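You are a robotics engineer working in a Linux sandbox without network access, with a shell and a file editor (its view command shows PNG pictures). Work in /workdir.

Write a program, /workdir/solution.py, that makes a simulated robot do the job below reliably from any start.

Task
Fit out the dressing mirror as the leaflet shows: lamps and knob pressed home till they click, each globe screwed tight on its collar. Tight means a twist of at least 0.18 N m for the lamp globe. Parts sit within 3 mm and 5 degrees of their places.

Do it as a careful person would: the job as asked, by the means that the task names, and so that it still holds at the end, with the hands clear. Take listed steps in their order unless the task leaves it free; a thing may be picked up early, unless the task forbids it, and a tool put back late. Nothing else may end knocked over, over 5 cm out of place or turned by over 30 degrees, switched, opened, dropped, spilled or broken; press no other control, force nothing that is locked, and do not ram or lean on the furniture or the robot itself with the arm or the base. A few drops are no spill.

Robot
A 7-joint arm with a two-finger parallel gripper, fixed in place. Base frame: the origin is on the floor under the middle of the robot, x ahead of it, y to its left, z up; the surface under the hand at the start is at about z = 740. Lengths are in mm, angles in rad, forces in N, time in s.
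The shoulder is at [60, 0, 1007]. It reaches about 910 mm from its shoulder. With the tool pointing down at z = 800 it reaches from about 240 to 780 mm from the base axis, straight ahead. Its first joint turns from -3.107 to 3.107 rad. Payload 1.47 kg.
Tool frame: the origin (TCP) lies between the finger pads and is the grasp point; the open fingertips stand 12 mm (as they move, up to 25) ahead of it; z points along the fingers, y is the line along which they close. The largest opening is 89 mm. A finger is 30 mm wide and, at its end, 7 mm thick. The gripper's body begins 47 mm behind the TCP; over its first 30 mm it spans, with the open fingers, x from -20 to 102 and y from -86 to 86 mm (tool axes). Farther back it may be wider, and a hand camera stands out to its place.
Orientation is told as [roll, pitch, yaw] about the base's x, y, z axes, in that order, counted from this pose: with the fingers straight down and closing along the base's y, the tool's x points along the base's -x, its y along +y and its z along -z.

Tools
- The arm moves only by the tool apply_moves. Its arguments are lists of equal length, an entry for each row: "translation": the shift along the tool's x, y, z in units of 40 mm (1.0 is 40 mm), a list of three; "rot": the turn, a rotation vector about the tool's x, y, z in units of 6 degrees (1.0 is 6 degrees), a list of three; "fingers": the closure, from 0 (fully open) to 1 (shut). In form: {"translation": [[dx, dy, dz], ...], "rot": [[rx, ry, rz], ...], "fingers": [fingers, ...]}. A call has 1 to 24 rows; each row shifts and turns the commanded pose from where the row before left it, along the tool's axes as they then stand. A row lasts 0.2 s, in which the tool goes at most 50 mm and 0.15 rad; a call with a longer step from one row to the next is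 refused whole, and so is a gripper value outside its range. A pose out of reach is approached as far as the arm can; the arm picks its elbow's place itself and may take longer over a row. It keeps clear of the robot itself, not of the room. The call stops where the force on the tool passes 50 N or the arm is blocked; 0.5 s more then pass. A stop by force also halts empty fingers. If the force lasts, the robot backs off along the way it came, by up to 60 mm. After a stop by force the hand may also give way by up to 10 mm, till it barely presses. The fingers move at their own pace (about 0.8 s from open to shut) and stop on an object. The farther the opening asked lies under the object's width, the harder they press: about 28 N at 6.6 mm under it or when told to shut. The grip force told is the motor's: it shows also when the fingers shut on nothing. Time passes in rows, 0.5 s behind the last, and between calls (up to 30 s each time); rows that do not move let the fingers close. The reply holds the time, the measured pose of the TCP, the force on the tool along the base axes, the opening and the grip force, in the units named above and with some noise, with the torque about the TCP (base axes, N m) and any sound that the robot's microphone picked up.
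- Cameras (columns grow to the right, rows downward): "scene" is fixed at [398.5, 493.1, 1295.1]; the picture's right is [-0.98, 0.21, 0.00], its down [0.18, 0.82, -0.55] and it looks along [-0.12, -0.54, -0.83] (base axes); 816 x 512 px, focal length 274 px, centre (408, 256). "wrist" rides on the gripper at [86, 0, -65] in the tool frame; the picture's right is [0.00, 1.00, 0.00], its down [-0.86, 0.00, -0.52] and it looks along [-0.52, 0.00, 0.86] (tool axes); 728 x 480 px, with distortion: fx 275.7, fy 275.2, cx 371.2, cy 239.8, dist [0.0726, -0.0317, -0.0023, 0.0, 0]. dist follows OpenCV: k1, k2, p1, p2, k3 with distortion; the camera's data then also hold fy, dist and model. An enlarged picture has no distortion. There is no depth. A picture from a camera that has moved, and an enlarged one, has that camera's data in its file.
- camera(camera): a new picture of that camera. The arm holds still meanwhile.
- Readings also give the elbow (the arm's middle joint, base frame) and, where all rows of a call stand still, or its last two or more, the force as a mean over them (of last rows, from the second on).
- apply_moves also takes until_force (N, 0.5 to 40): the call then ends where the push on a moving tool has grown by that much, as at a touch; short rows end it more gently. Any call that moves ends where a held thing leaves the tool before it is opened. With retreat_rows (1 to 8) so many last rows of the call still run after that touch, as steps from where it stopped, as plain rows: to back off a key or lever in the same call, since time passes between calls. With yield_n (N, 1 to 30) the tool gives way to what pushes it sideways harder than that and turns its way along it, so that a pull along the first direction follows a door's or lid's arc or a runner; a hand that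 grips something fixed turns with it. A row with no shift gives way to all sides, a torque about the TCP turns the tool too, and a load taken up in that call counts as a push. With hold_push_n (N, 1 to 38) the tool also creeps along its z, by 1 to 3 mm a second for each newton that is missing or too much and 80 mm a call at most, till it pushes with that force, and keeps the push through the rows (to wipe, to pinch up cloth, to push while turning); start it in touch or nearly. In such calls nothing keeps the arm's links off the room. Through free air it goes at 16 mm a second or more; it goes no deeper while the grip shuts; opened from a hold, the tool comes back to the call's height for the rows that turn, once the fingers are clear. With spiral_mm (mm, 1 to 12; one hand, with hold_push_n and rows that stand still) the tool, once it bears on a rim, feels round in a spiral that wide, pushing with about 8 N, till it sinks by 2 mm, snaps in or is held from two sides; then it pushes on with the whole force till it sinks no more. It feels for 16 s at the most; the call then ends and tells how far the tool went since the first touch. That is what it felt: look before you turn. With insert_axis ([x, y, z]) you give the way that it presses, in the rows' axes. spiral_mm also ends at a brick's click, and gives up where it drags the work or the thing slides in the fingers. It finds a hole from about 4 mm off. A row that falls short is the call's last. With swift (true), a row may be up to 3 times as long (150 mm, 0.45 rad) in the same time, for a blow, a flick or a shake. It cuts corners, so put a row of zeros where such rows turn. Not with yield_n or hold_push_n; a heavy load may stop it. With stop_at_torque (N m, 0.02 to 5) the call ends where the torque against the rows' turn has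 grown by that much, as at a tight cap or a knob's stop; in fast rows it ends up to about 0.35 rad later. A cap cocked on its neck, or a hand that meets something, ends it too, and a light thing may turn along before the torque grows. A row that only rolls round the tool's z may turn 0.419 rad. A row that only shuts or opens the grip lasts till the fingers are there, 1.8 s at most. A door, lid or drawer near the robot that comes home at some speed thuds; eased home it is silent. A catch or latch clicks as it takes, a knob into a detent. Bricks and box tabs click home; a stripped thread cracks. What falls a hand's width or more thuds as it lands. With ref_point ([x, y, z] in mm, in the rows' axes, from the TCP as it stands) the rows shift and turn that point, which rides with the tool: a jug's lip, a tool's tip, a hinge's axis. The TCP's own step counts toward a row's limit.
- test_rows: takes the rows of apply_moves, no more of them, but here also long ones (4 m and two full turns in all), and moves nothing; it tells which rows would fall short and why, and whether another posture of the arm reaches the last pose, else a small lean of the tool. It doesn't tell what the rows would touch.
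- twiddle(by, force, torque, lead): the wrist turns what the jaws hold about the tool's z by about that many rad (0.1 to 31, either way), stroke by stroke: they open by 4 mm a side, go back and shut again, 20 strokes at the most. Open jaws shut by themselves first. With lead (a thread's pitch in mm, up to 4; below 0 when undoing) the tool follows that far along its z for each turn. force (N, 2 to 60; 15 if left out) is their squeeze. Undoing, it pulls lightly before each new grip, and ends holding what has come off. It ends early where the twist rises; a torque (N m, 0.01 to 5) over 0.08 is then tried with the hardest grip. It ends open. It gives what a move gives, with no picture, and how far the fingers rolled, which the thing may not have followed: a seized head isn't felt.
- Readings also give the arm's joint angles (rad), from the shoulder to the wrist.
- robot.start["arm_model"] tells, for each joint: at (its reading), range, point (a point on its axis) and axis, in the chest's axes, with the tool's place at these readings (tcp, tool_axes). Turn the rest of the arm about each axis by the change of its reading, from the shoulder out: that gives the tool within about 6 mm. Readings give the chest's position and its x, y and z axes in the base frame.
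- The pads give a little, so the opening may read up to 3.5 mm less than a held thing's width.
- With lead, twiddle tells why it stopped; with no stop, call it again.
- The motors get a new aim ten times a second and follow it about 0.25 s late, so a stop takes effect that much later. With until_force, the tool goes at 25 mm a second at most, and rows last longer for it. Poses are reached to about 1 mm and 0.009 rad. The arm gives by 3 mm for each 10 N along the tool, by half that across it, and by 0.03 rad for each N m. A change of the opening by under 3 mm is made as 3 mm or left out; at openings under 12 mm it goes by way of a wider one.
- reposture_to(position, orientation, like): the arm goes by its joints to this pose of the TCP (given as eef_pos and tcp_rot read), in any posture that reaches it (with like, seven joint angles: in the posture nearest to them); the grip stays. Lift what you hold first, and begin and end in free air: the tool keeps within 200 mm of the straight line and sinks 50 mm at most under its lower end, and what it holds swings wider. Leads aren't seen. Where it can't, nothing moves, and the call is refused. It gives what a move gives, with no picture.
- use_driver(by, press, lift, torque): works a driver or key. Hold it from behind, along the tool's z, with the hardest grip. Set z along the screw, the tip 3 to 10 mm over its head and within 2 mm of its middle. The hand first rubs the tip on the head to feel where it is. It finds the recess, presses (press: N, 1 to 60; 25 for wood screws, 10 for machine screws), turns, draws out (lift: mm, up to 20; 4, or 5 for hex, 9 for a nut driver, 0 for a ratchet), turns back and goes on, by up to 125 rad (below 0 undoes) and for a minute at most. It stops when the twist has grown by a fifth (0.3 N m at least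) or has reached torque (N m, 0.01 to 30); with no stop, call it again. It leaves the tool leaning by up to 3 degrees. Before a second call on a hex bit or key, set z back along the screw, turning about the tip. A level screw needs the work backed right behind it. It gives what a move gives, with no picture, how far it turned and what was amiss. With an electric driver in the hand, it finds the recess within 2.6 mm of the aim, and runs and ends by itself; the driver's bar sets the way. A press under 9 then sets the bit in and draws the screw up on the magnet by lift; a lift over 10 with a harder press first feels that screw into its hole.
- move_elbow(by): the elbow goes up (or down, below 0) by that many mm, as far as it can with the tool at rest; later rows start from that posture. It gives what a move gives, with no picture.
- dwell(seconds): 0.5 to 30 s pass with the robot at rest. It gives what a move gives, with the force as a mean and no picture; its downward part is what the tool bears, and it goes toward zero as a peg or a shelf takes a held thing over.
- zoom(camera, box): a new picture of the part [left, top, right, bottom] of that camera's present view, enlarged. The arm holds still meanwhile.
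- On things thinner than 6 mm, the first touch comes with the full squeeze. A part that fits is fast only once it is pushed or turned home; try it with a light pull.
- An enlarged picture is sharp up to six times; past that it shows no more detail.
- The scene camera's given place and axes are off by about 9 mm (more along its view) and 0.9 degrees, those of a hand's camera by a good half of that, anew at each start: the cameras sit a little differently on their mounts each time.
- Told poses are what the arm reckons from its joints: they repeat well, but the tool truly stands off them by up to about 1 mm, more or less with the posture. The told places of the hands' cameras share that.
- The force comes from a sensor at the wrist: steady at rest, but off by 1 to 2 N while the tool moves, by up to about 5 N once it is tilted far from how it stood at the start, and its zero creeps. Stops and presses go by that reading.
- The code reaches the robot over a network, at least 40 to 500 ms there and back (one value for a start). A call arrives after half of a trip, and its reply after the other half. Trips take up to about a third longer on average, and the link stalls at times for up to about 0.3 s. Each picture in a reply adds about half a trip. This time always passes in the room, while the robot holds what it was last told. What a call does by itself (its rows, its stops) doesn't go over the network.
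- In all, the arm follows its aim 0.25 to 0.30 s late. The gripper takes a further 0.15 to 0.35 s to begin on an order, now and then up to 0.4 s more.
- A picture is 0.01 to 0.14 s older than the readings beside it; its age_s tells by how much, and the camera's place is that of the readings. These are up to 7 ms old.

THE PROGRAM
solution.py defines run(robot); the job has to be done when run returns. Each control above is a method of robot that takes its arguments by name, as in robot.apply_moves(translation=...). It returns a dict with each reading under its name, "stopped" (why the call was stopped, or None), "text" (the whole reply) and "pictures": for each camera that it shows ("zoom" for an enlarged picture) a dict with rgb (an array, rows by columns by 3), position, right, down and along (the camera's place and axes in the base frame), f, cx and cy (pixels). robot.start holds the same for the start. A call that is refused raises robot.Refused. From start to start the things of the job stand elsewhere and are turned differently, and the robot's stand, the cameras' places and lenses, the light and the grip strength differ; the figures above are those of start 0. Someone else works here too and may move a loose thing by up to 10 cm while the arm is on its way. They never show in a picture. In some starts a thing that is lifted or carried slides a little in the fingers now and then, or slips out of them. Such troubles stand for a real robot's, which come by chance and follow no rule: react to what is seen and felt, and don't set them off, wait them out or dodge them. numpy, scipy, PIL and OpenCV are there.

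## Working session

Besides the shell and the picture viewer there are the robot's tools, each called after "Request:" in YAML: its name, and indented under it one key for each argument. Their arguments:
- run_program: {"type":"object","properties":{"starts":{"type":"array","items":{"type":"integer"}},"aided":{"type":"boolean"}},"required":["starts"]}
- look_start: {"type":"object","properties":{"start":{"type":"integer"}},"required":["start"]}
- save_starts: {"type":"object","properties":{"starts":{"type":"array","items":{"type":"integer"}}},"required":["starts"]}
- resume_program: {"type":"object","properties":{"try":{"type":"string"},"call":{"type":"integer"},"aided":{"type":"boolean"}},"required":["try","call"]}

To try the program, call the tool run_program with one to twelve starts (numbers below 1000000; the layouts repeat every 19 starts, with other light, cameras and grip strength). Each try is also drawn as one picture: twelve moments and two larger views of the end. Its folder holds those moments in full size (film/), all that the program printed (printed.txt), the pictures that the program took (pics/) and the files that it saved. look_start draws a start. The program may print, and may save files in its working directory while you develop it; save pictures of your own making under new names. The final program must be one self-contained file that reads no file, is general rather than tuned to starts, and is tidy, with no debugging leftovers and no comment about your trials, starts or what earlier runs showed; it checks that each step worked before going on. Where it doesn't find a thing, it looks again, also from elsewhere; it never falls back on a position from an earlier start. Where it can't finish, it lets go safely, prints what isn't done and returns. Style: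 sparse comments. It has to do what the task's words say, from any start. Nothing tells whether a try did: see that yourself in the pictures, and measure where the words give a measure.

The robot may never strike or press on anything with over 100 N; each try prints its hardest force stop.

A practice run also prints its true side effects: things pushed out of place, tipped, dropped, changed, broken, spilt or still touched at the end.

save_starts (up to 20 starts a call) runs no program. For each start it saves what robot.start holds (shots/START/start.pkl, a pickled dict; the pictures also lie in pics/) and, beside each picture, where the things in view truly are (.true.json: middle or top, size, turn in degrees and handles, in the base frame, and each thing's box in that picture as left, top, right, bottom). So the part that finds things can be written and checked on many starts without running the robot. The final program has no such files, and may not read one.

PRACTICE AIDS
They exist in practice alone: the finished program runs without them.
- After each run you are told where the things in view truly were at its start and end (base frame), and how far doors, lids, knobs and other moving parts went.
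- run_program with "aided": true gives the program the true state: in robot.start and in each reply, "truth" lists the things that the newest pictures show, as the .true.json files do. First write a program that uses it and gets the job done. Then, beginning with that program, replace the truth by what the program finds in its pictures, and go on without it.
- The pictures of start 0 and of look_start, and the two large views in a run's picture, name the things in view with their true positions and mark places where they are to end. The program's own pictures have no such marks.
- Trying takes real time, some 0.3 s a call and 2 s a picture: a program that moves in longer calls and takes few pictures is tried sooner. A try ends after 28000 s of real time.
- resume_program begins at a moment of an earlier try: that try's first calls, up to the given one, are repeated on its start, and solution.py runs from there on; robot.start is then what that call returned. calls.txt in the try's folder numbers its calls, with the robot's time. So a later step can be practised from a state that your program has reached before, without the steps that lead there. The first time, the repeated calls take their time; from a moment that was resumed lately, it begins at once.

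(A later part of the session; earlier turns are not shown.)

Request:
run_program:
  starts: [100,101,102,103,107,108,110,112,113,114,115,116]
  aided: true

```text
start 100: the program ran to its end; ended at 1531 s after 617 calls; force stops 3, the hardest at 50 N; side effects: none; picture: runs/051_start100/film.png
truly, at the start (base frame, mm): mirror frame middle [553.0, 62.0, 763.0], turned -90.0 degrees; lamp collar middle [478.0, 450.0, 752.0], turned -137.0 degrees; lamp collar middle [531.0, 256.0, 752.0], turned -53.0 degrees; lamp collar middle [465.0, 287.0, 752.0], turned -90.0 degrees; lamp collar middle [389.0, 441.0, 752.0], turned 158.0 degrees; lamp collar middle [397.0, 355.0, 752.0], turned -90.0 degrees; lamp collar middle [350.0, 296.0, 749.0], turned -157.0 degrees; warm lamp capsule middle [612.0, 447.0, 756.0], turned 174.0 degrees; lamp globe middle [405.0, -136.0, 773.0], turned 110.0 degrees; daylight lamp capsule middle [675.0, 426.0, 748.0], turned 1.0 degrees; lamp globe middle [369.0, -283.0, 773.0], turned -106.0 degrees; warm lamp capsule middle [680.0, 257.0, 748.0], turned -36.0 degrees; lamp globe middle [490.0, -163.0, 773.0], turned -90.0 degrees; warm lamp capsule middle [349.0, 393.0, 751.0], turned 132.0 degrees; lamp globe middle [481.0, -454.0, 763.0], turned 12.0 degrees; daylight lamp capsule middle [530.0, 420.0, 768.0], turned -90.0 degrees
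truly, at the end (base frame, mm): mirror frame middle [552.0, 63.0, 763.0], turned -90.0 degrees; lamp collar middle [553.0, 178.0, 772.0], turned -147.0 degrees; lamp collar middle [631.0, -52.0, 772.0], turned 118.0 degrees; lamp collar middle [632.0, 177.0, 772.0], turned -35.0 degrees; lamp collar middle [473.0, 177.0, 772.0], turned -51.0 degrees; lamp collar middle [553.0, -52.0, 772.0], turned 90.0 degrees; lamp collar middle [472.0, -52.0, 772.0], turned 159.0 degrees; warm lamp capsule middle [632.0, -53.0, 793.0], turned 135.0 degrees; lamp globe middle [633.0, 177.0, 801.0], turned -43.0 degrees; daylight lamp capsule middle [553.0, 178.0, 793.0], turned 92.0 degrees; lamp globe middle [632.0, -53.0, 801.0], turned -72.0 degrees; warm lamp capsule middle [473.0, 178.0, 793.0], turned 90.0 degrees; lamp globe middle [472.0, -52.0, 801.0], turned 36.0 degrees; warm lamp capsule middle [472.0, -52.0, 793.0], turned 116.0 degrees; lamp globe middle [552.0, -52.0, 801.0], turned 60.0 degrees; daylight lamp capsule middle [552.0, -52.0, 793.0], turned 98.0 degrees
Trying again: the arm was stopped on its way
Trying again: the knob slipped from the fingers
The mirror is fitted out.

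start 101: the program ran to its end; ended at 2445 s after 896 calls; force stops 0; side effects: none; picture: runs/051_start101/film.png
truly, at the start (base frame, mm): mirror frame middle [445.0, 389.0, 763.0], turned -43.0 degrees; lamp collar middle [194.0, 555.0, 752.0], turned -16.0 degrees; lamp collar middle [148.0, 508.0, 752.0], turned 21.0 degrees; lamp collar middle [264.0, 493.0, 752.0], turned 122.0 degrees; lamp collar middle [91.0, 534.0, 752.0], turned -41.0 degrees; lamp collar middle [156.0, 676.0, 749.0], turned 22.0 degrees; lamp collar middle [222.0, 434.0, 752.0], turned 46.0 degrees; warm lamp capsule middle [263.0, 696.0, 748.0], turned 50.0 degrees; lamp globe middle [486.0, 96.0, 773.0], turned 92.0 degrees; daylight lamp capsule middle [301.0, 730.0, 748.0], turned -57.0 degrees; lamp globe middle [569.0, 20.0, 773.0], turned -118.0 degrees; warm lamp capsule middle [388.0, 624.0, 748.0], turned 93.0 degrees; lamp globe middle [560.0, 175.0, 773.0], turned -35.0 degrees; warm lamp capsule middle [244.0, 603.0, 756.0], turned -124.0 degrees; lamp globe middle [773.0, 45.0, 764.0], turned -136.0 degrees; daylight lamp capsule middle [197.0, 721.0, 751.0], turned 90.0 degrees
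truly, at the end (base frame, mm): mirror frame middle [444.0, 388.0, 763.0], turned -43.0 degrees; lamp collar middle [528.0, 311.0, 772.0], turned -176.0 degrees; lamp collar middle [583.0, 369.0, 772.0], turned -96.0 degrees; lamp collar middle [413.0, 524.0, 772.0], turned -18.0 degrees; lamp collar middle [359.0, 467.0, 772.0], turned 168.0 degrees; lamp collar middle [475.0, 251.0, 772.0], turned 94.0 degrees; lamp collar middle [306.0, 407.0, 772.0], turned 29.0 degrees; warm lamp capsule middle [413.0, 525.0, 793.0], turned 97.0 degrees; lamp globe middle [529.0, 310.0, 801.0], turned -154.0 degrees; daylight lamp capsule middle [359.0, 466.0, 793.0], turned 165.0 degrees; lamp globe middle [475.0, 251.0, 801.0], turned 121.0 degrees; warm lamp capsule middle [305.0, 407.0, 793.0], turned 111.0 degrees; lamp globe middle [413.0, 525.0, 801.0], turned 18.0 degrees; warm lamp capsule middle [583.0, 369.0, 793.0], turned 101.0 degrees; lamp globe middle [359.0, 466.0, 801.0], turned 73.0 degrees; daylight lamp capsule middle [529.0, 310.0, 793.0], turned 166.0 degrees
Trying again: the collar does not show under the hand
Trying again: the arm was stopped on its way
Trying again: the knob slipped from the fingers
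Trying again: the knob is not where it was
Trying again: the knob is not where it was
Trying again: the knob is not where it was
Trying again: the knob is not where it was
Trying again: the knob is not where it was
Trying again: the knob does not show under the hand
The mirror is fitted out.

start 102: the program ran to its end; ended at 1861 s after 695 calls; force stops 0; side effects: none; picture: runs/051_start102/film.png
truly, at the start (base frame, mm): mirror frame middle [431.0, 453.0, 763.0], turned -45.0 degrees; lamp collar middle [131.0, 677.0, 752.0], turned -53.0 degrees; lamp collar middle [204.0, 791.0, 748.0], turned 142.0 degrees; lamp collar middle [258.0, 552.0, 750.0], turned 38.0 degrees; lamp collar middle [77.0, 637.0, 752.0], turned -53.0 degrees; lamp collar middle [77.0, 570.0, 750.0], turned 128.0 degrees; lamp collar middle [198.0, 533.0, 752.0], turned 135.0 degrees; warm lamp capsule middle [327.0, 635.0, 756.0], turned 152.0 degrees; lamp globe middle [477.0, 224.0, 773.0], turned 50.0 degrees; daylight lamp capsule middle [334.0, 745.0, 748.0], turned 69.0 degrees; lamp globe middle [648.0, -20.0, 764.0], turned 137.0 degrees; warm lamp capsule middle [310.0, 730.0, 748.0], turned 7.0 degrees; lamp globe middle [574.0, 254.0, 773.0], turned -53.0 degrees; warm lamp capsule middle [157.0, 730.0, 756.0], turned -84.0 degrees; lamp globe middle [686.0, 140.0, 773.0], turned -65.0 degrees; daylight lamp capsule middle [244.0, 662.0, 756.0], turned -169.0 degrees
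truly, at the end (base frame, mm): mirror frame middle [431.0, 452.0, 763.0], turned -45.0 degrees; lamp collar middle [569.0, 427.0, 772.0], turned 57.0 degrees; lamp collar middle [350.0, 533.0, 772.0], turned -26.0 degrees; lamp collar middle [513.0, 371.0, 772.0], turned 106.0 degrees; lamp collar middle [293.0, 477.0, 772.0], turned -168.0 degrees; lamp collar middle [406.0, 589.0, 772.0], turned -148.0 degrees; lamp collar middle [456.0, 314.0, 772.0], turned -148.0 degrees; warm lamp capsule middle [406.0, 590.0, 793.0], turned 179.0 degrees; lamp globe middle [456.0, 314.0, 801.0], turned -177.0 degrees; daylight lamp capsule middle [349.0, 533.0, 793.0], turned -174.0 degrees; lamp globe middle [349.0, 533.0, 801.0], turned -91.0 degrees; lamp globe middle [569.0, 428.0, 801.0], turned -8.0 degrees; warm lamp capsule middle [293.0, 476.0, 793.0], turned 156.0 degrees; lamp globe middle [293.0, 476.0, 801.0], turned 123.0 degrees; daylight lamp capsule middle [512.0, 371.0, 793.0], turned 170.0 degrees; lamp globe middle [406.0, 590.0, 801.0], turned 37.0 degrees
Trying again: the collar does not show under the hand
Trying again: the collar is not where it was
Trying again: there is no room to take the collar
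Trying again: the arm was stopped on its way
Trying again: the knob slipped from the fingers
The mirror is fitted out.

start 103: the program ran to its end; ended at 1813 s after 705 calls; force stops 6, the hardest at 50 N; side effects: none; picture: runs/051_start103/film.png
truly, at the start (base frame, mm): mirror frame middle [464.0, 401.0, 763.0], turned -44.0 degrees; lamp collar middle [148.0, 634.0, 752.0], turned 17.0 degrees; lamp collar middle [219.0, 580.0, 752.0], turned -45.0 degrees; lamp collar middle [267.0, 532.0, 752.0], turned -45.0 degrees; lamp collar middle [59.0, 582.0, 744.0], turned -25.0 degrees; lamp collar middle [133.0, 505.0, 749.0], turned 0.0 degrees; lamp collar middle [223.0, 434.0, 749.0], turned -102.0 degrees; warm lamp capsule middle [410.0, 596.0, 748.0], turned 10.0 degrees; lamp globe middle [555.0, 127.0, 773.0], turned 174.0 degrees; daylight lamp capsule middle [350.0, 697.0, 748.0], turned 34.0 degrees; lamp globe middle [597.0, 46.0, 773.0], turned 130.0 degrees; warm lamp capsule middle [255.0, 775.0, 748.0], turned 41.0 degrees; lamp globe middle [594.0, 210.0, 773.0], turned -45.0 degrees; warm lamp capsule middle [180.0, 537.0, 756.0], turned 138.0 degrees; lamp globe middle [787.0, 40.0, 764.0], turned 168.0 degrees; daylight lamp capsule middle [270.0, 647.0, 756.0], turned 69.0 degrees
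truly, at the end (base frame, mm): mirror frame middle [463.0, 400.0, 763.0], turned -44.0 degrees; lamp collar middle [381.0, 479.0, 772.0], turned -48.0 degrees; lamp collar middle [546.0, 321.0, 772.0], turned -164.0 degrees; lamp collar middle [436.0, 538.0, 772.0], turned 150.0 degrees; lamp collar middle [601.0, 378.0, 772.0], turned -109.0 degrees; lamp collar middle [324.0, 422.0, 772.0], turned 62.0 degrees; lamp collar middle [490.0, 262.0, 772.0], turned -126.0 degrees; warm lamp capsule middle [435.0, 537.0, 793.0], turned 72.0 degrees; lamp globe middle [601.0, 378.0, 801.0], turned 171.0 degrees; daylight lamp capsule middle [545.0, 320.0, 793.0], turned 129.0 degrees; lamp globe middle [545.0, 320.0, 801.0], turned -16.0 degrees; warm lamp capsule middle [601.0, 378.0, 793.0], turned 167.0 degrees; lamp globe middle [324.0, 422.0, 801.0], turned 78.0 degrees; warm lamp capsule middle [490.0, 262.0, 793.0], turned 136.0 degrees; lamp globe middle [380.0, 480.0, 801.0], turned -131.0 degrees; daylight lamp capsule middle [380.0, 480.0, 793.0], turned 161.0 degrees
Trying again: the globe does not show under the hand
Trying again: the arm was stopped on its way
Trying again: the knob slipped from the fingers
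The mirror is fitted out.

start 107: the program ran to its end; ended at 1919 s after 708 calls; force stops 0; side effects: none; picture: runs/051_start107/film.png
truly, at the start (base frame, mm): mirror frame middle [465.0, 402.0, 763.0], turned -38.0 degrees; lamp collar middle [171.0, 628.0, 752.0], turned -45.0 degrees; lamp collar middle [219.0, 580.0, 752.0], turned -45.0 degrees; lamp collar middle [185.0, 707.0, 749.0], turned 73.0 degrees; lamp collar middle [123.0, 580.0, 752.0], turned -45.0 degrees; lamp collar middle [171.0, 532.0, 752.0], turned -45.0 degrees; lamp collar middle [219.0, 484.0, 752.0], turned -45.0 degrees; warm lamp capsule middle [406.0, 682.0, 748.0], turned -79.0 degrees; lamp globe middle [518.0, 158.0, 773.0], turned -49.0 degrees; daylight lamp capsule middle [304.0, 725.0, 751.0], turned 90.0 degrees; lamp globe middle [633.0, 86.0, 773.0], turned -45.0 degrees; warm lamp capsule middle [290.0, 775.0, 748.0], turned -116.0 degrees; lamp globe middle [603.0, 231.0, 773.0], turned -45.0 degrees; warm lamp capsule middle [360.0, 531.0, 748.0], turned -54.0 degrees; lamp globe middle [691.0, 144.0, 773.0], turned -45.0 degrees; daylight lamp capsule middle [356.0, 598.0, 756.0], turned 93.0 degrees
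truly, at the end (base frame, mm): mirror frame middle [464.0, 401.0, 763.0], turned -38.0 degrees; lamp collar middle [506.0, 267.0, 772.0], turned -166.0 degrees; lamp collar middle [423.0, 534.0, 772.0], turned 135.0 degrees; lamp collar middle [374.0, 473.0, 772.0], turned 130.0 degrees; lamp collar middle [324.0, 410.0, 772.0], turned -64.0 degrees; lamp collar middle [554.0, 331.0, 772.0], turned -76.0 degrees; lamp collar middle [604.0, 393.0, 772.0], turned 144.0 degrees; warm lamp capsule middle [604.0, 393.0, 793.0], turned 107.0 degrees; lamp globe middle [324.0, 409.0, 801.0], turned -54.0 degrees; daylight lamp capsule middle [555.0, 330.0, 793.0], turned 169.0 degrees; lamp globe middle [555.0, 330.0, 801.0], turned -151.0 degrees; warm lamp capsule middle [324.0, 409.0, 793.0], turned 168.0 degrees; lamp globe middle [505.0, 267.0, 801.0], turned -29.0 degrees; warm lamp capsule middle [423.0, 535.0, 793.0], turned -41.0 degrees; lamp globe middle [423.0, 535.0, 801.0], turned 168.0 degrees; daylight lamp capsule middle [374.0, 472.0, 793.0], turned 144.0 degrees
Trying again: the fingers missed the collar
Trying again: the warm does not show under the hand
Trying again: the arm was stopped on its way
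Trying again: the knob slipped from the fingers
Stopping: no loose knob is to be found
Not done: knob on the shaft

start 108: the program ran to its end; ended at 1058 s after 532 calls; force stops 0; side effects: none; picture: runs/051_start108/film.png
truly, at the start (base frame, mm): mirror frame middle [444.0, 461.0, 763.0], turned -46.0 degrees; lamp collar middle [132.0, 719.0, 749.0], turned 25.0 degrees; lamp collar middle [184.0, 615.0, 752.0], turned -45.0 degrees; lamp collar middle [232.0, 567.0, 752.0], turned -45.0 degrees; lamp collar middle [100.0, 641.0, 752.0], turned -121.0 degrees; lamp collar middle [127.0, 549.0, 752.0], turned -135.0 degrees; lamp collar middle [182.0, 492.0, 752.0], turned 105.0 degrees; lamp globe middle [560.0, 159.0, 773.0], turned -114.0 degrees; daylight lamp capsule middle [365.0, 625.0, 748.0], turned -136.0 degrees; lamp globe middle [619.0, 101.0, 773.0], turned -84.0 degrees; warm lamp capsule middle [350.0, 699.0, 748.0], turned 126.0 degrees; lamp globe middle [541.0, 248.0, 773.0], turned -39.0 degrees; warm lamp capsule middle [247.0, 671.0, 756.0], turned -148.0 degrees; lamp globe middle [609.0, 207.0, 773.0], turned -135.0 degrees; daylight lamp capsule middle [290.0, 555.0, 751.0], turned -103.0 degrees; lamp globe middle [617.0, 292.0, 773.0], turned 163.0 degrees
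truly, at the end (base frame, mm): mirror frame middle [444.0, 460.0, 763.0], turned -46.0 degrees; lamp collar middle [364.0, 544.0, 772.0], turned -168.0 degrees; lamp collar middle [582.0, 433.0, 772.0], turned -68.0 degrees; lamp collar middle [422.0, 599.0, 772.0], turned 20.0 degrees; lamp collar middle [523.0, 378.0, 772.0], turned -81.0 degrees; lamp collar middle [465.0, 322.0, 772.0], turned -1.0 degrees; lamp collar middle [307.0, 488.0, 772.0], turned -40.0 degrees; warm lamp capsule middle [581.0, 433.0, 793.0], turned 146.0 degrees; lamp globe middle [560.0, 159.0, 773.0], turned -114.0 degrees; daylight lamp capsule middle [523.0, 377.0, 793.0], turned 101.0 degrees; lamp globe middle [619.0, 101.0, 773.0], turned -84.0 degrees; warm lamp capsule middle [306.0, 488.0, 793.0], turned 118.0 degrees; lamp globe middle [306.0, 488.0, 802.0], turned -49.0 degrees; warm lamp capsule middle [466.0, 322.0, 793.0], turned -176.0 degrees; lamp globe middle [466.0, 322.0, 801.0], turned -89.0 degrees; daylight lamp capsule middle [364.0, 543.0, 793.0], turned -177.0 degrees
Trying again: the globe is not home
Stopping: the mirror frame is not to be seen
Not done: globe on socket 2, globe on socket 3, globe on socket 4, globe on socket 5, globe on socket 6, knob on the shaft

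start 110: the program ran to its end; ended at 1615 s after 671 calls; force stops 0; side effects: none; picture: runs/051_start110/film.png
truly, at the start (base frame, mm): mirror frame middle [431.0, 453.0, 763.0], turned -45.0 degrees; lamp collar middle [130.0, 675.0, 752.0], turned -39.0 degrees; lamp collar middle [184.0, 633.0, 752.0], turned -39.0 degrees; lamp collar middle [212.0, 577.0, 752.0], turned -146.0 degrees; lamp collar middle [68.0, 618.0, 752.0], turned -8.0 degrees; lamp collar middle [123.0, 561.0, 752.0], turned -1.0 degrees; lamp collar middle [179.0, 514.0, 752.0], turned 27.0 degrees; warm lamp capsule middle [350.0, 719.0, 748.0], turned 64.0 degrees; lamp globe middle [483.0, 174.0, 773.0], turned 134.0 degrees; daylight lamp capsule middle [285.0, 699.0, 756.0], turned -78.0 degrees; lamp globe middle [573.0, 105.0, 773.0], turned -37.0 degrees; warm lamp capsule middle [307.0, 791.0, 748.0], turned -16.0 degrees; lamp globe middle [547.0, 222.0, 773.0], turned -137.0 degrees; warm lamp capsule middle [334.0, 622.0, 748.0], turned -17.0 degrees; lamp globe middle [689.0, 163.0, 773.0], turned -67.0 degrees; daylight lamp capsule middle [156.0, 711.0, 756.0], turned 23.0 degrees
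truly, at the end (base frame, mm): mirror frame middle [431.0, 452.0, 763.0], turned -45.0 degrees; lamp collar middle [349.0, 534.0, 772.0], turned 2.0 degrees; lamp collar middle [512.0, 370.0, 772.0], turned -74.0 degrees; lamp collar middle [406.0, 590.0, 772.0], turned 24.0 degrees; lamp collar middle [456.0, 313.0, 772.0], turned 141.0 degrees; lamp collar middle [293.0, 476.0, 772.0], turned 84.0 degrees; lamp collar middle [569.0, 428.0, 772.0], turned -144.0 degrees; warm lamp capsule middle [293.0, 476.0, 793.0], turned 103.0 degrees; lamp globe middle [512.0, 371.0, 801.0], turned -106.0 degrees; daylight lamp capsule middle [349.0, 533.0, 793.0], turned -173.0 degrees; lamp globe middle [349.0, 533.0, 801.0], turned -28.0 degrees; warm lamp capsule middle [405.0, 590.0, 793.0], turned 113.0 degrees; lamp globe middle [293.0, 476.0, 801.0], turned -67.0 degrees; warm lamp capsule middle [568.0, 428.0, 793.0], turned -147.0 degrees; lamp globe middle [405.0, 590.0, 801.0], turned -58.0 degrees; daylight lamp capsule middle [512.0, 371.0, 793.0], turned 167.0 degrees
Trying again: the arm was stopped on its way
Trying again: the knob slipped from the fingers
The mirror is fitted out.

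start 112: the program ran to its end; ended at 1889 s after 780 calls; force stops 0; side effects: none; picture: runs/051_start112/film.png
truly, at the start (base frame, mm): mirror frame middle [397.0, 411.0, 763.0], turned -44.0 degrees; lamp collar middle [223.0, 520.0, 752.0], turned -47.0 degrees; lamp collar middle [88.0, 632.0, 752.0], turned 131.0 degrees; lamp collar middle [289.0, 569.0, 750.0], turned -135.0 degrees; lamp collar middle [128.0, 575.0, 752.0], turned 44.0 degrees; lamp collar middle [79.0, 530.0, 752.0], turned 45.0 degrees; lamp collar middle [126.0, 450.0, 750.0], turned 86.0 degrees; warm lamp capsule middle [294.0, 737.0, 748.0], turned 151.0 degrees; lamp globe middle [497.0, 130.0, 773.0], turned 64.0 degrees; daylight lamp capsule middle [312.0, 669.0, 748.0], turned 4.0 degrees; lamp globe middle [645.0, -30.0, 764.0], turned -23.0 degrees; warm lamp capsule middle [237.0, 751.0, 748.0], turned -155.0 degrees; lamp globe middle [524.0, 209.0, 773.0], turned -49.0 degrees; warm lamp capsule middle [127.0, 688.0, 756.0], turned -84.0 degrees; lamp globe middle [637.0, 94.0, 773.0], turned 141.0 degrees; daylight lamp capsule middle [238.0, 638.0, 756.0], turned -114.0 degrees
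truly, at the end (base frame, mm): mirror frame middle [396.0, 410.0, 763.0], turned -44.0 degrees; lamp collar middle [423.0, 273.0, 772.0], turned 43.0 degrees; lamp collar middle [258.0, 432.0, 772.0], turned -93.0 degrees; lamp collar middle [479.0, 330.0, 772.0], turned 149.0 degrees; lamp collar middle [534.0, 388.0, 772.0], turned 14.0 degrees; lamp collar middle [313.0, 489.0, 772.0], turned 157.0 degrees; lamp collar middle [369.0, 548.0, 772.0], turned -5.0 degrees; warm lamp capsule middle [369.0, 547.0, 793.0], turned 179.0 degrees; lamp globe middle [369.0, 547.0, 801.0], turned 163.0 degrees; daylight lamp capsule middle [478.0, 330.0, 793.0], turned 79.0 degrees; lamp globe middle [313.0, 490.0, 801.0], turned -148.0 degrees; warm lamp capsule middle [257.0, 432.0, 793.0], turned -31.0 degrees; lamp globe middle [423.0, 272.0, 801.0], turned -102.0 degrees; warm lamp capsule middle [423.0, 272.0, 793.0], turned 76.0 degrees; lamp globe middle [534.0, 387.0, 801.0], turned -105.0 degrees; daylight lamp capsule middle [313.0, 490.0, 793.0], turned 140.0 degrees
Trying again: the collar does not show under the hand
Trying again: the arm was stopped on its way
Trying again: the knob slipped from the fingers
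Trying again: the knob is not where it was
Trying again: the knob is not where it was
The mirror is fitted out.

start 113: the program ran to its end; ended at 1631 s after 595 calls; force stops 0; side effects: none; picture: runs/051_start113/film.png
truly, at the start (base frame, mm): mirror frame middle [411.0, 385.0, 763.0], turned -139.0 degrees; lamp collar middle [116.0, 613.0, 752.0], turned 101.0 degrees; lamp collar middle [160.0, 523.0, 752.0], turned -153.0 degrees; lamp collar middle [233.0, 499.0, 752.0], turned -45.0 degrees; lamp collar middle [47.0, 523.0, 749.0], turned 58.0 degrees; lamp collar middle [99.0, 469.0, 748.0], turned 29.0 degrees; lamp collar middle [159.0, 422.0, 750.0], turned 120.0 degrees; warm lamp capsule middle [198.0, 714.0, 753.0], turned 105.0 degrees; lamp globe middle [489.0, 85.0, 765.0], turned -133.0 degrees; daylight lamp capsule middle [315.0, 662.0, 748.0], turned 113.0 degrees; lamp globe middle [552.0, 23.0, 773.0], turned -59.0 degrees; warm lamp capsule middle [347.0, 581.0, 756.0], turned -111.0 degrees; lamp globe middle [618.0, 163.0, 773.0], turned -143.0 degrees; warm lamp capsule middle [130.0, 665.0, 748.0], turned 155.0 degrees; lamp globe middle [657.0, 67.0, 773.0], turned -11.0 degrees; daylight lamp capsule middle [198.0, 612.0, 756.0], turned 67.0 degrees
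truly, at the end (base frame, mm): mirror frame middle [409.0, 385.0, 763.0], turned -139.0 degrees; lamp collar middle [374.0, 249.0, 772.0], turned 161.0 degrees; lamp collar middle [322.0, 310.0, 772.0], turned 27.0 degrees; lamp collar middle [548.0, 399.0, 772.0], turned -25.0 degrees; lamp collar middle [444.0, 520.0, 772.0], turned -125.0 degrees; lamp collar middle [270.0, 371.0, 772.0], turned 103.0 degrees; lamp collar middle [497.0, 461.0, 772.0], turned 148.0 degrees; warm lamp capsule middle [445.0, 520.0, 793.0], turned 162.0 degrees; lamp globe middle [497.0, 460.0, 801.0], turned 24.0 degrees; daylight lamp capsule middle [497.0, 460.0, 793.0], turned 55.0 degrees; lamp globe middle [549.0, 399.0, 801.0], turned 142.0 degrees; warm lamp capsule middle [270.0, 371.0, 793.0], turned 108.0 degrees; lamp globe middle [270.0, 371.0, 801.0], turned 179.0 degrees; warm lamp capsule middle [549.0, 399.0, 793.0], turned -18.0 degrees; lamp globe middle [374.0, 249.0, 801.0], turned 78.0 degrees; daylight lamp capsule middle [322.0, 310.0, 793.0], turned 167.0 degrees
Trying again: the arm was stopped on its way
Trying again: the knob slipped from the fingers
The mirror is fitted out.

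start 114: the program ran to its end; ended at 3257 s after 1169 calls; force stops 0; side effects: none; picture: runs/051_start114/film.png
truly, at the start (base frame, mm): mirror frame middle [575.0, 165.0, 763.0], turned -90.0 degrees; lamp collar middle [531.0, 562.0, 750.0], turned 56.0 degrees; lamp collar middle [515.0, 455.0, 752.0], turned -90.0 degrees; lamp collar middle [493.0, 379.0, 752.0], turned -168.0 degrees; lamp collar middle [447.0, 523.0, 752.0], turned -90.0 degrees; lamp collar middle [447.0, 455.0, 752.0], turned -90.0 degrees; lamp collar middle [402.0, 393.0, 749.0], turned -53.0 degrees; warm lamp capsule middle [713.0, 407.0, 748.0], turned 31.0 degrees; lamp globe middle [406.0, -33.0, 773.0], turned 178.0 degrees; daylight lamp capsule middle [691.0, 338.0, 748.0], turned -69.0 degrees; lamp globe middle [472.0, -307.0, 764.0], turned 75.0 degrees; warm lamp capsule middle [694.0, 405.0, 748.0], turned -148.0 degrees; lamp globe middle [505.0, -59.0, 773.0], turned -88.0 degrees; warm lamp capsule middle [419.0, 338.0, 748.0], turned 69.0 degrees; lamp globe middle [510.0, -183.0, 773.0], turned -88.0 degrees; daylight lamp capsule middle [540.0, 507.0, 756.0], turned 172.0 degrees
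truly, at the end (base frame, mm): mirror frame middle [575.0, 165.0, 763.0], turned -90.0 degrees; lamp collar middle [575.0, 280.0, 772.0], turned 137.0 degrees; lamp collar middle [494.0, 50.0, 772.0], turned 25.0 degrees; lamp collar middle [656.0, 279.0, 772.0], turned 36.0 degrees; lamp collar middle [654.0, 50.0, 772.0], turned -144.0 degrees; lamp collar middle [495.0, 279.0, 772.0], turned 49.0 degrees; lamp collar middle [574.0, 50.0, 772.0], turned -8.0 degrees; warm lamp capsule middle [495.0, 280.0, 793.0], turned 30.0 degrees; lamp globe middle [574.0, 50.0, 801.0], turned -125.0 degrees; daylight lamp capsule middle [575.0, 280.0, 793.0], turned 153.0 degrees; lamp globe middle [575.0, 280.0, 801.0], turned -27.0 degrees; warm lamp capsule middle [654.0, 49.0, 793.0], turned 54.0 degrees; lamp globe middle [494.0, 50.0, 801.0], turned 70.0 degrees; warm lamp capsule middle [494.0, 50.0, 793.0], turned -68.0 degrees; lamp globe middle [654.0, 49.0, 801.0], turned 173.0 degrees; daylight lamp capsule middle [574.0, 50.0, 793.0], turned 79.0 degrees
Trying again: the warm does not show under the hand
Trying again: the arm was stopped on its way
Trying again: the knob slipped from the fingers
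Trying again: the knob is not where it was
Trying again: the knob is not where it was
Trying again: the knob is not where it was
Trying again: the knob is not where it was
Trying again: the knob is not where it was
Trying again: the knob is not where it was
Trying again: the knob is not where it was
Trying again: the knob is not where it was
Trying again: the knob is not where it was
Trying again: the knob is not where it was
Stopping: the knob could not be fitted
Not done: knob on the shaft

start 115: the program ran to its end; ended at 2139 s after 873 calls; force stops 2, the hardest at 50 N; side effects: none; picture: runs/051_start115/film.png
truly, at the start (base frame, mm): mirror frame middle [598.0, 63.0, 763.0], turned -83.0 degrees; lamp collar middle [532.0, 434.0, 752.0], turned 128.0 degrees; lamp collar middle [515.0, 355.0, 752.0], turned -90.0 degrees; lamp collar middle [515.0, 287.0, 752.0], turned -90.0 degrees; lamp collar middle [416.0, 448.0, 750.0], turned 41.0 degrees; lamp collar middle [426.0, 378.0, 752.0], turned -54.0 degrees; lamp collar middle [447.0, 287.0, 752.0], turned -90.0 degrees; warm lamp capsule middle [722.0, 353.0, 748.0], turned 154.0 degrees; lamp globe middle [433.0, -159.0, 773.0], turned 14.0 degrees; daylight lamp capsule middle [665.0, 411.0, 756.0], turned 103.0 degrees; lamp globe middle [445.0, -237.0, 773.0], turned -170.0 degrees; warm lamp capsule middle [685.0, 355.0, 748.0], turned -59.0 degrees; lamp globe middle [552.0, -208.0, 773.0], turned -179.0 degrees; warm lamp capsule middle [597.0, 336.0, 756.0], turned 107.0 degrees; lamp globe middle [555.0, -416.0, 765.0], turned -95.0 degrees; daylight lamp capsule middle [667.0, 468.0, 748.0], turned -44.0 degrees
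truly, at the end (base frame, mm): mirror frame middle [598.0, 63.0, 763.0], turned -83.0 degrees; lamp collar middle [583.0, 178.0, 772.0], turned 54.0 degrees; lamp collar middle [663.0, 188.0, 772.0], turned -54.0 degrees; lamp collar middle [613.0, -51.0, 772.0], turned 69.0 degrees; lamp collar middle [533.0, -60.0, 772.0], turned -168.0 degrees; lamp collar middle [504.0, 167.0, 772.0], turned 102.0 degrees; lamp collar middle [691.0, -41.0, 772.0], turned -95.0 degrees; warm lamp capsule middle [504.0, 168.0, 793.0], turned 56.0 degrees; lamp globe middle [612.0, -51.0, 801.0], turned -3.0 degrees; daylight lamp capsule middle [612.0, -51.0, 793.0], turned 146.0 degrees; lamp globe middle [692.0, -41.0, 801.0], turned -95.0 degrees; warm lamp capsule middle [692.0, -41.0, 793.0], turned 91.0 degrees; lamp globe middle [504.0, 168.0, 801.0], turned -37.0 degrees; lamp globe middle [584.0, 177.0, 801.0], turned -130.0 degrees; daylight lamp capsule middle [584.0, 177.0, 793.0], turned 93.0 degrees; lamp globe middle [533.0, -61.0, 801.0], turned -105.0 degrees
Trying again: the arm was stopped on its way
Trying again: the knob slipped from the fingers
Trying again: the knob is not where it was
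Trying again: the arm was stopped on its way
Trying again: the knob slipped from the fingers
The mirror is fitted out.

start 116: the program ran to its end; ended at 1108 s after 455 calls; force stops 0; side effects: none; picture: runs/051_start116/film.png
truly, at the start (base frame, mm): mirror frame middle [422.0, 414.0, 763.0], turned -120.0 degrees; lamp collar middle [109.0, 639.0, 752.0], turned -56.0 degrees; lamp collar middle [175.0, 559.0, 752.0], turned -169.0 degrees; lamp collar middle [308.0, 617.0, 752.0], turned 156.0 degrees; lamp collar middle [43.0, 624.0, 749.0], turned -145.0 degrees; lamp collar middle [113.0, 523.0, 748.0], turned 139.0 degrees; lamp collar middle [247.0, 578.0, 752.0], turned -56.0 degrees; warm lamp capsule middle [296.0, 760.0, 748.0], turned 98.0 degrees; lamp globe middle [500.0, 175.0, 773.0], turned -40.0 degrees; daylight lamp capsule middle [389.0, 645.0, 748.0], turned -39.0 degrees; lamp globe middle [681.0, 255.0, 773.0], turned 16.0 degrees; warm lamp capsule middle [314.0, 676.0, 756.0], turned -64.0 degrees; lamp globe middle [568.0, 267.0, 773.0], turned -45.0 degrees; warm lamp capsule middle [231.0, 688.0, 756.0], turned -140.0 degrees; lamp globe middle [655.0, 179.0, 773.0], turned -45.0 degrees; daylight lamp capsule middle [130.0, 685.0, 756.0], turned -105.0 degrees
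truly, at the end (base frame, mm): mirror frame middle [422.0, 414.0, 763.0], turned -120.0 degrees; lamp collar middle [365.0, 313.0, 772.0], turned 129.0 degrees; lamp collar middle [549.0, 474.0, 772.0], turned 126.0 degrees; lamp collar middle [480.0, 514.0, 772.0], turned -109.0 degrees; lamp collar middle [296.0, 354.0, 772.0], turned -65.0 degrees; lamp collar middle [410.0, 554.0, 772.0], turned -23.0 degrees; lamp collar middle [435.0, 274.0, 772.0], turned 39.0 degrees; warm lamp capsule middle [295.0, 354.0, 793.0], turned 135.0 degrees; lamp globe middle [500.0, 175.0, 773.0], turned -40.0 degrees; daylight lamp capsule middle [455.0, 643.0, 748.0], turned 54.0 degrees; lamp globe middle [681.0, 255.0, 773.0], turned 16.0 degrees; warm lamp capsule middle [549.0, 473.0, 793.0], turned -154.0 degrees; lamp globe middle [568.0, 267.0, 773.0], turned -45.0 degrees; warm lamp capsule middle [410.0, 553.0, 793.0], turned 155.0 degrees; lamp globe middle [655.0, 179.0, 773.0], turned -45.0 degrees; daylight lamp capsule middle [365.0, 314.0, 793.0], turned -77.0 degrees
Trying again: the daylight does not show under the hand
Trying again: there is no room to take the daylight
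Trying again: there is no room to take the daylight
Trying again: there is no room to take the daylight
Trying again: there is no room to take the daylight
Trying again: there is no room to take the daylight
Stopping: no loose daylight is to be found
Not done: daylight on socket 6, globe on socket 1, globe on socket 2, globe on socket 3, globe on socket 4, globe on socket 5, globe on socket 6, knob on the shaft
```

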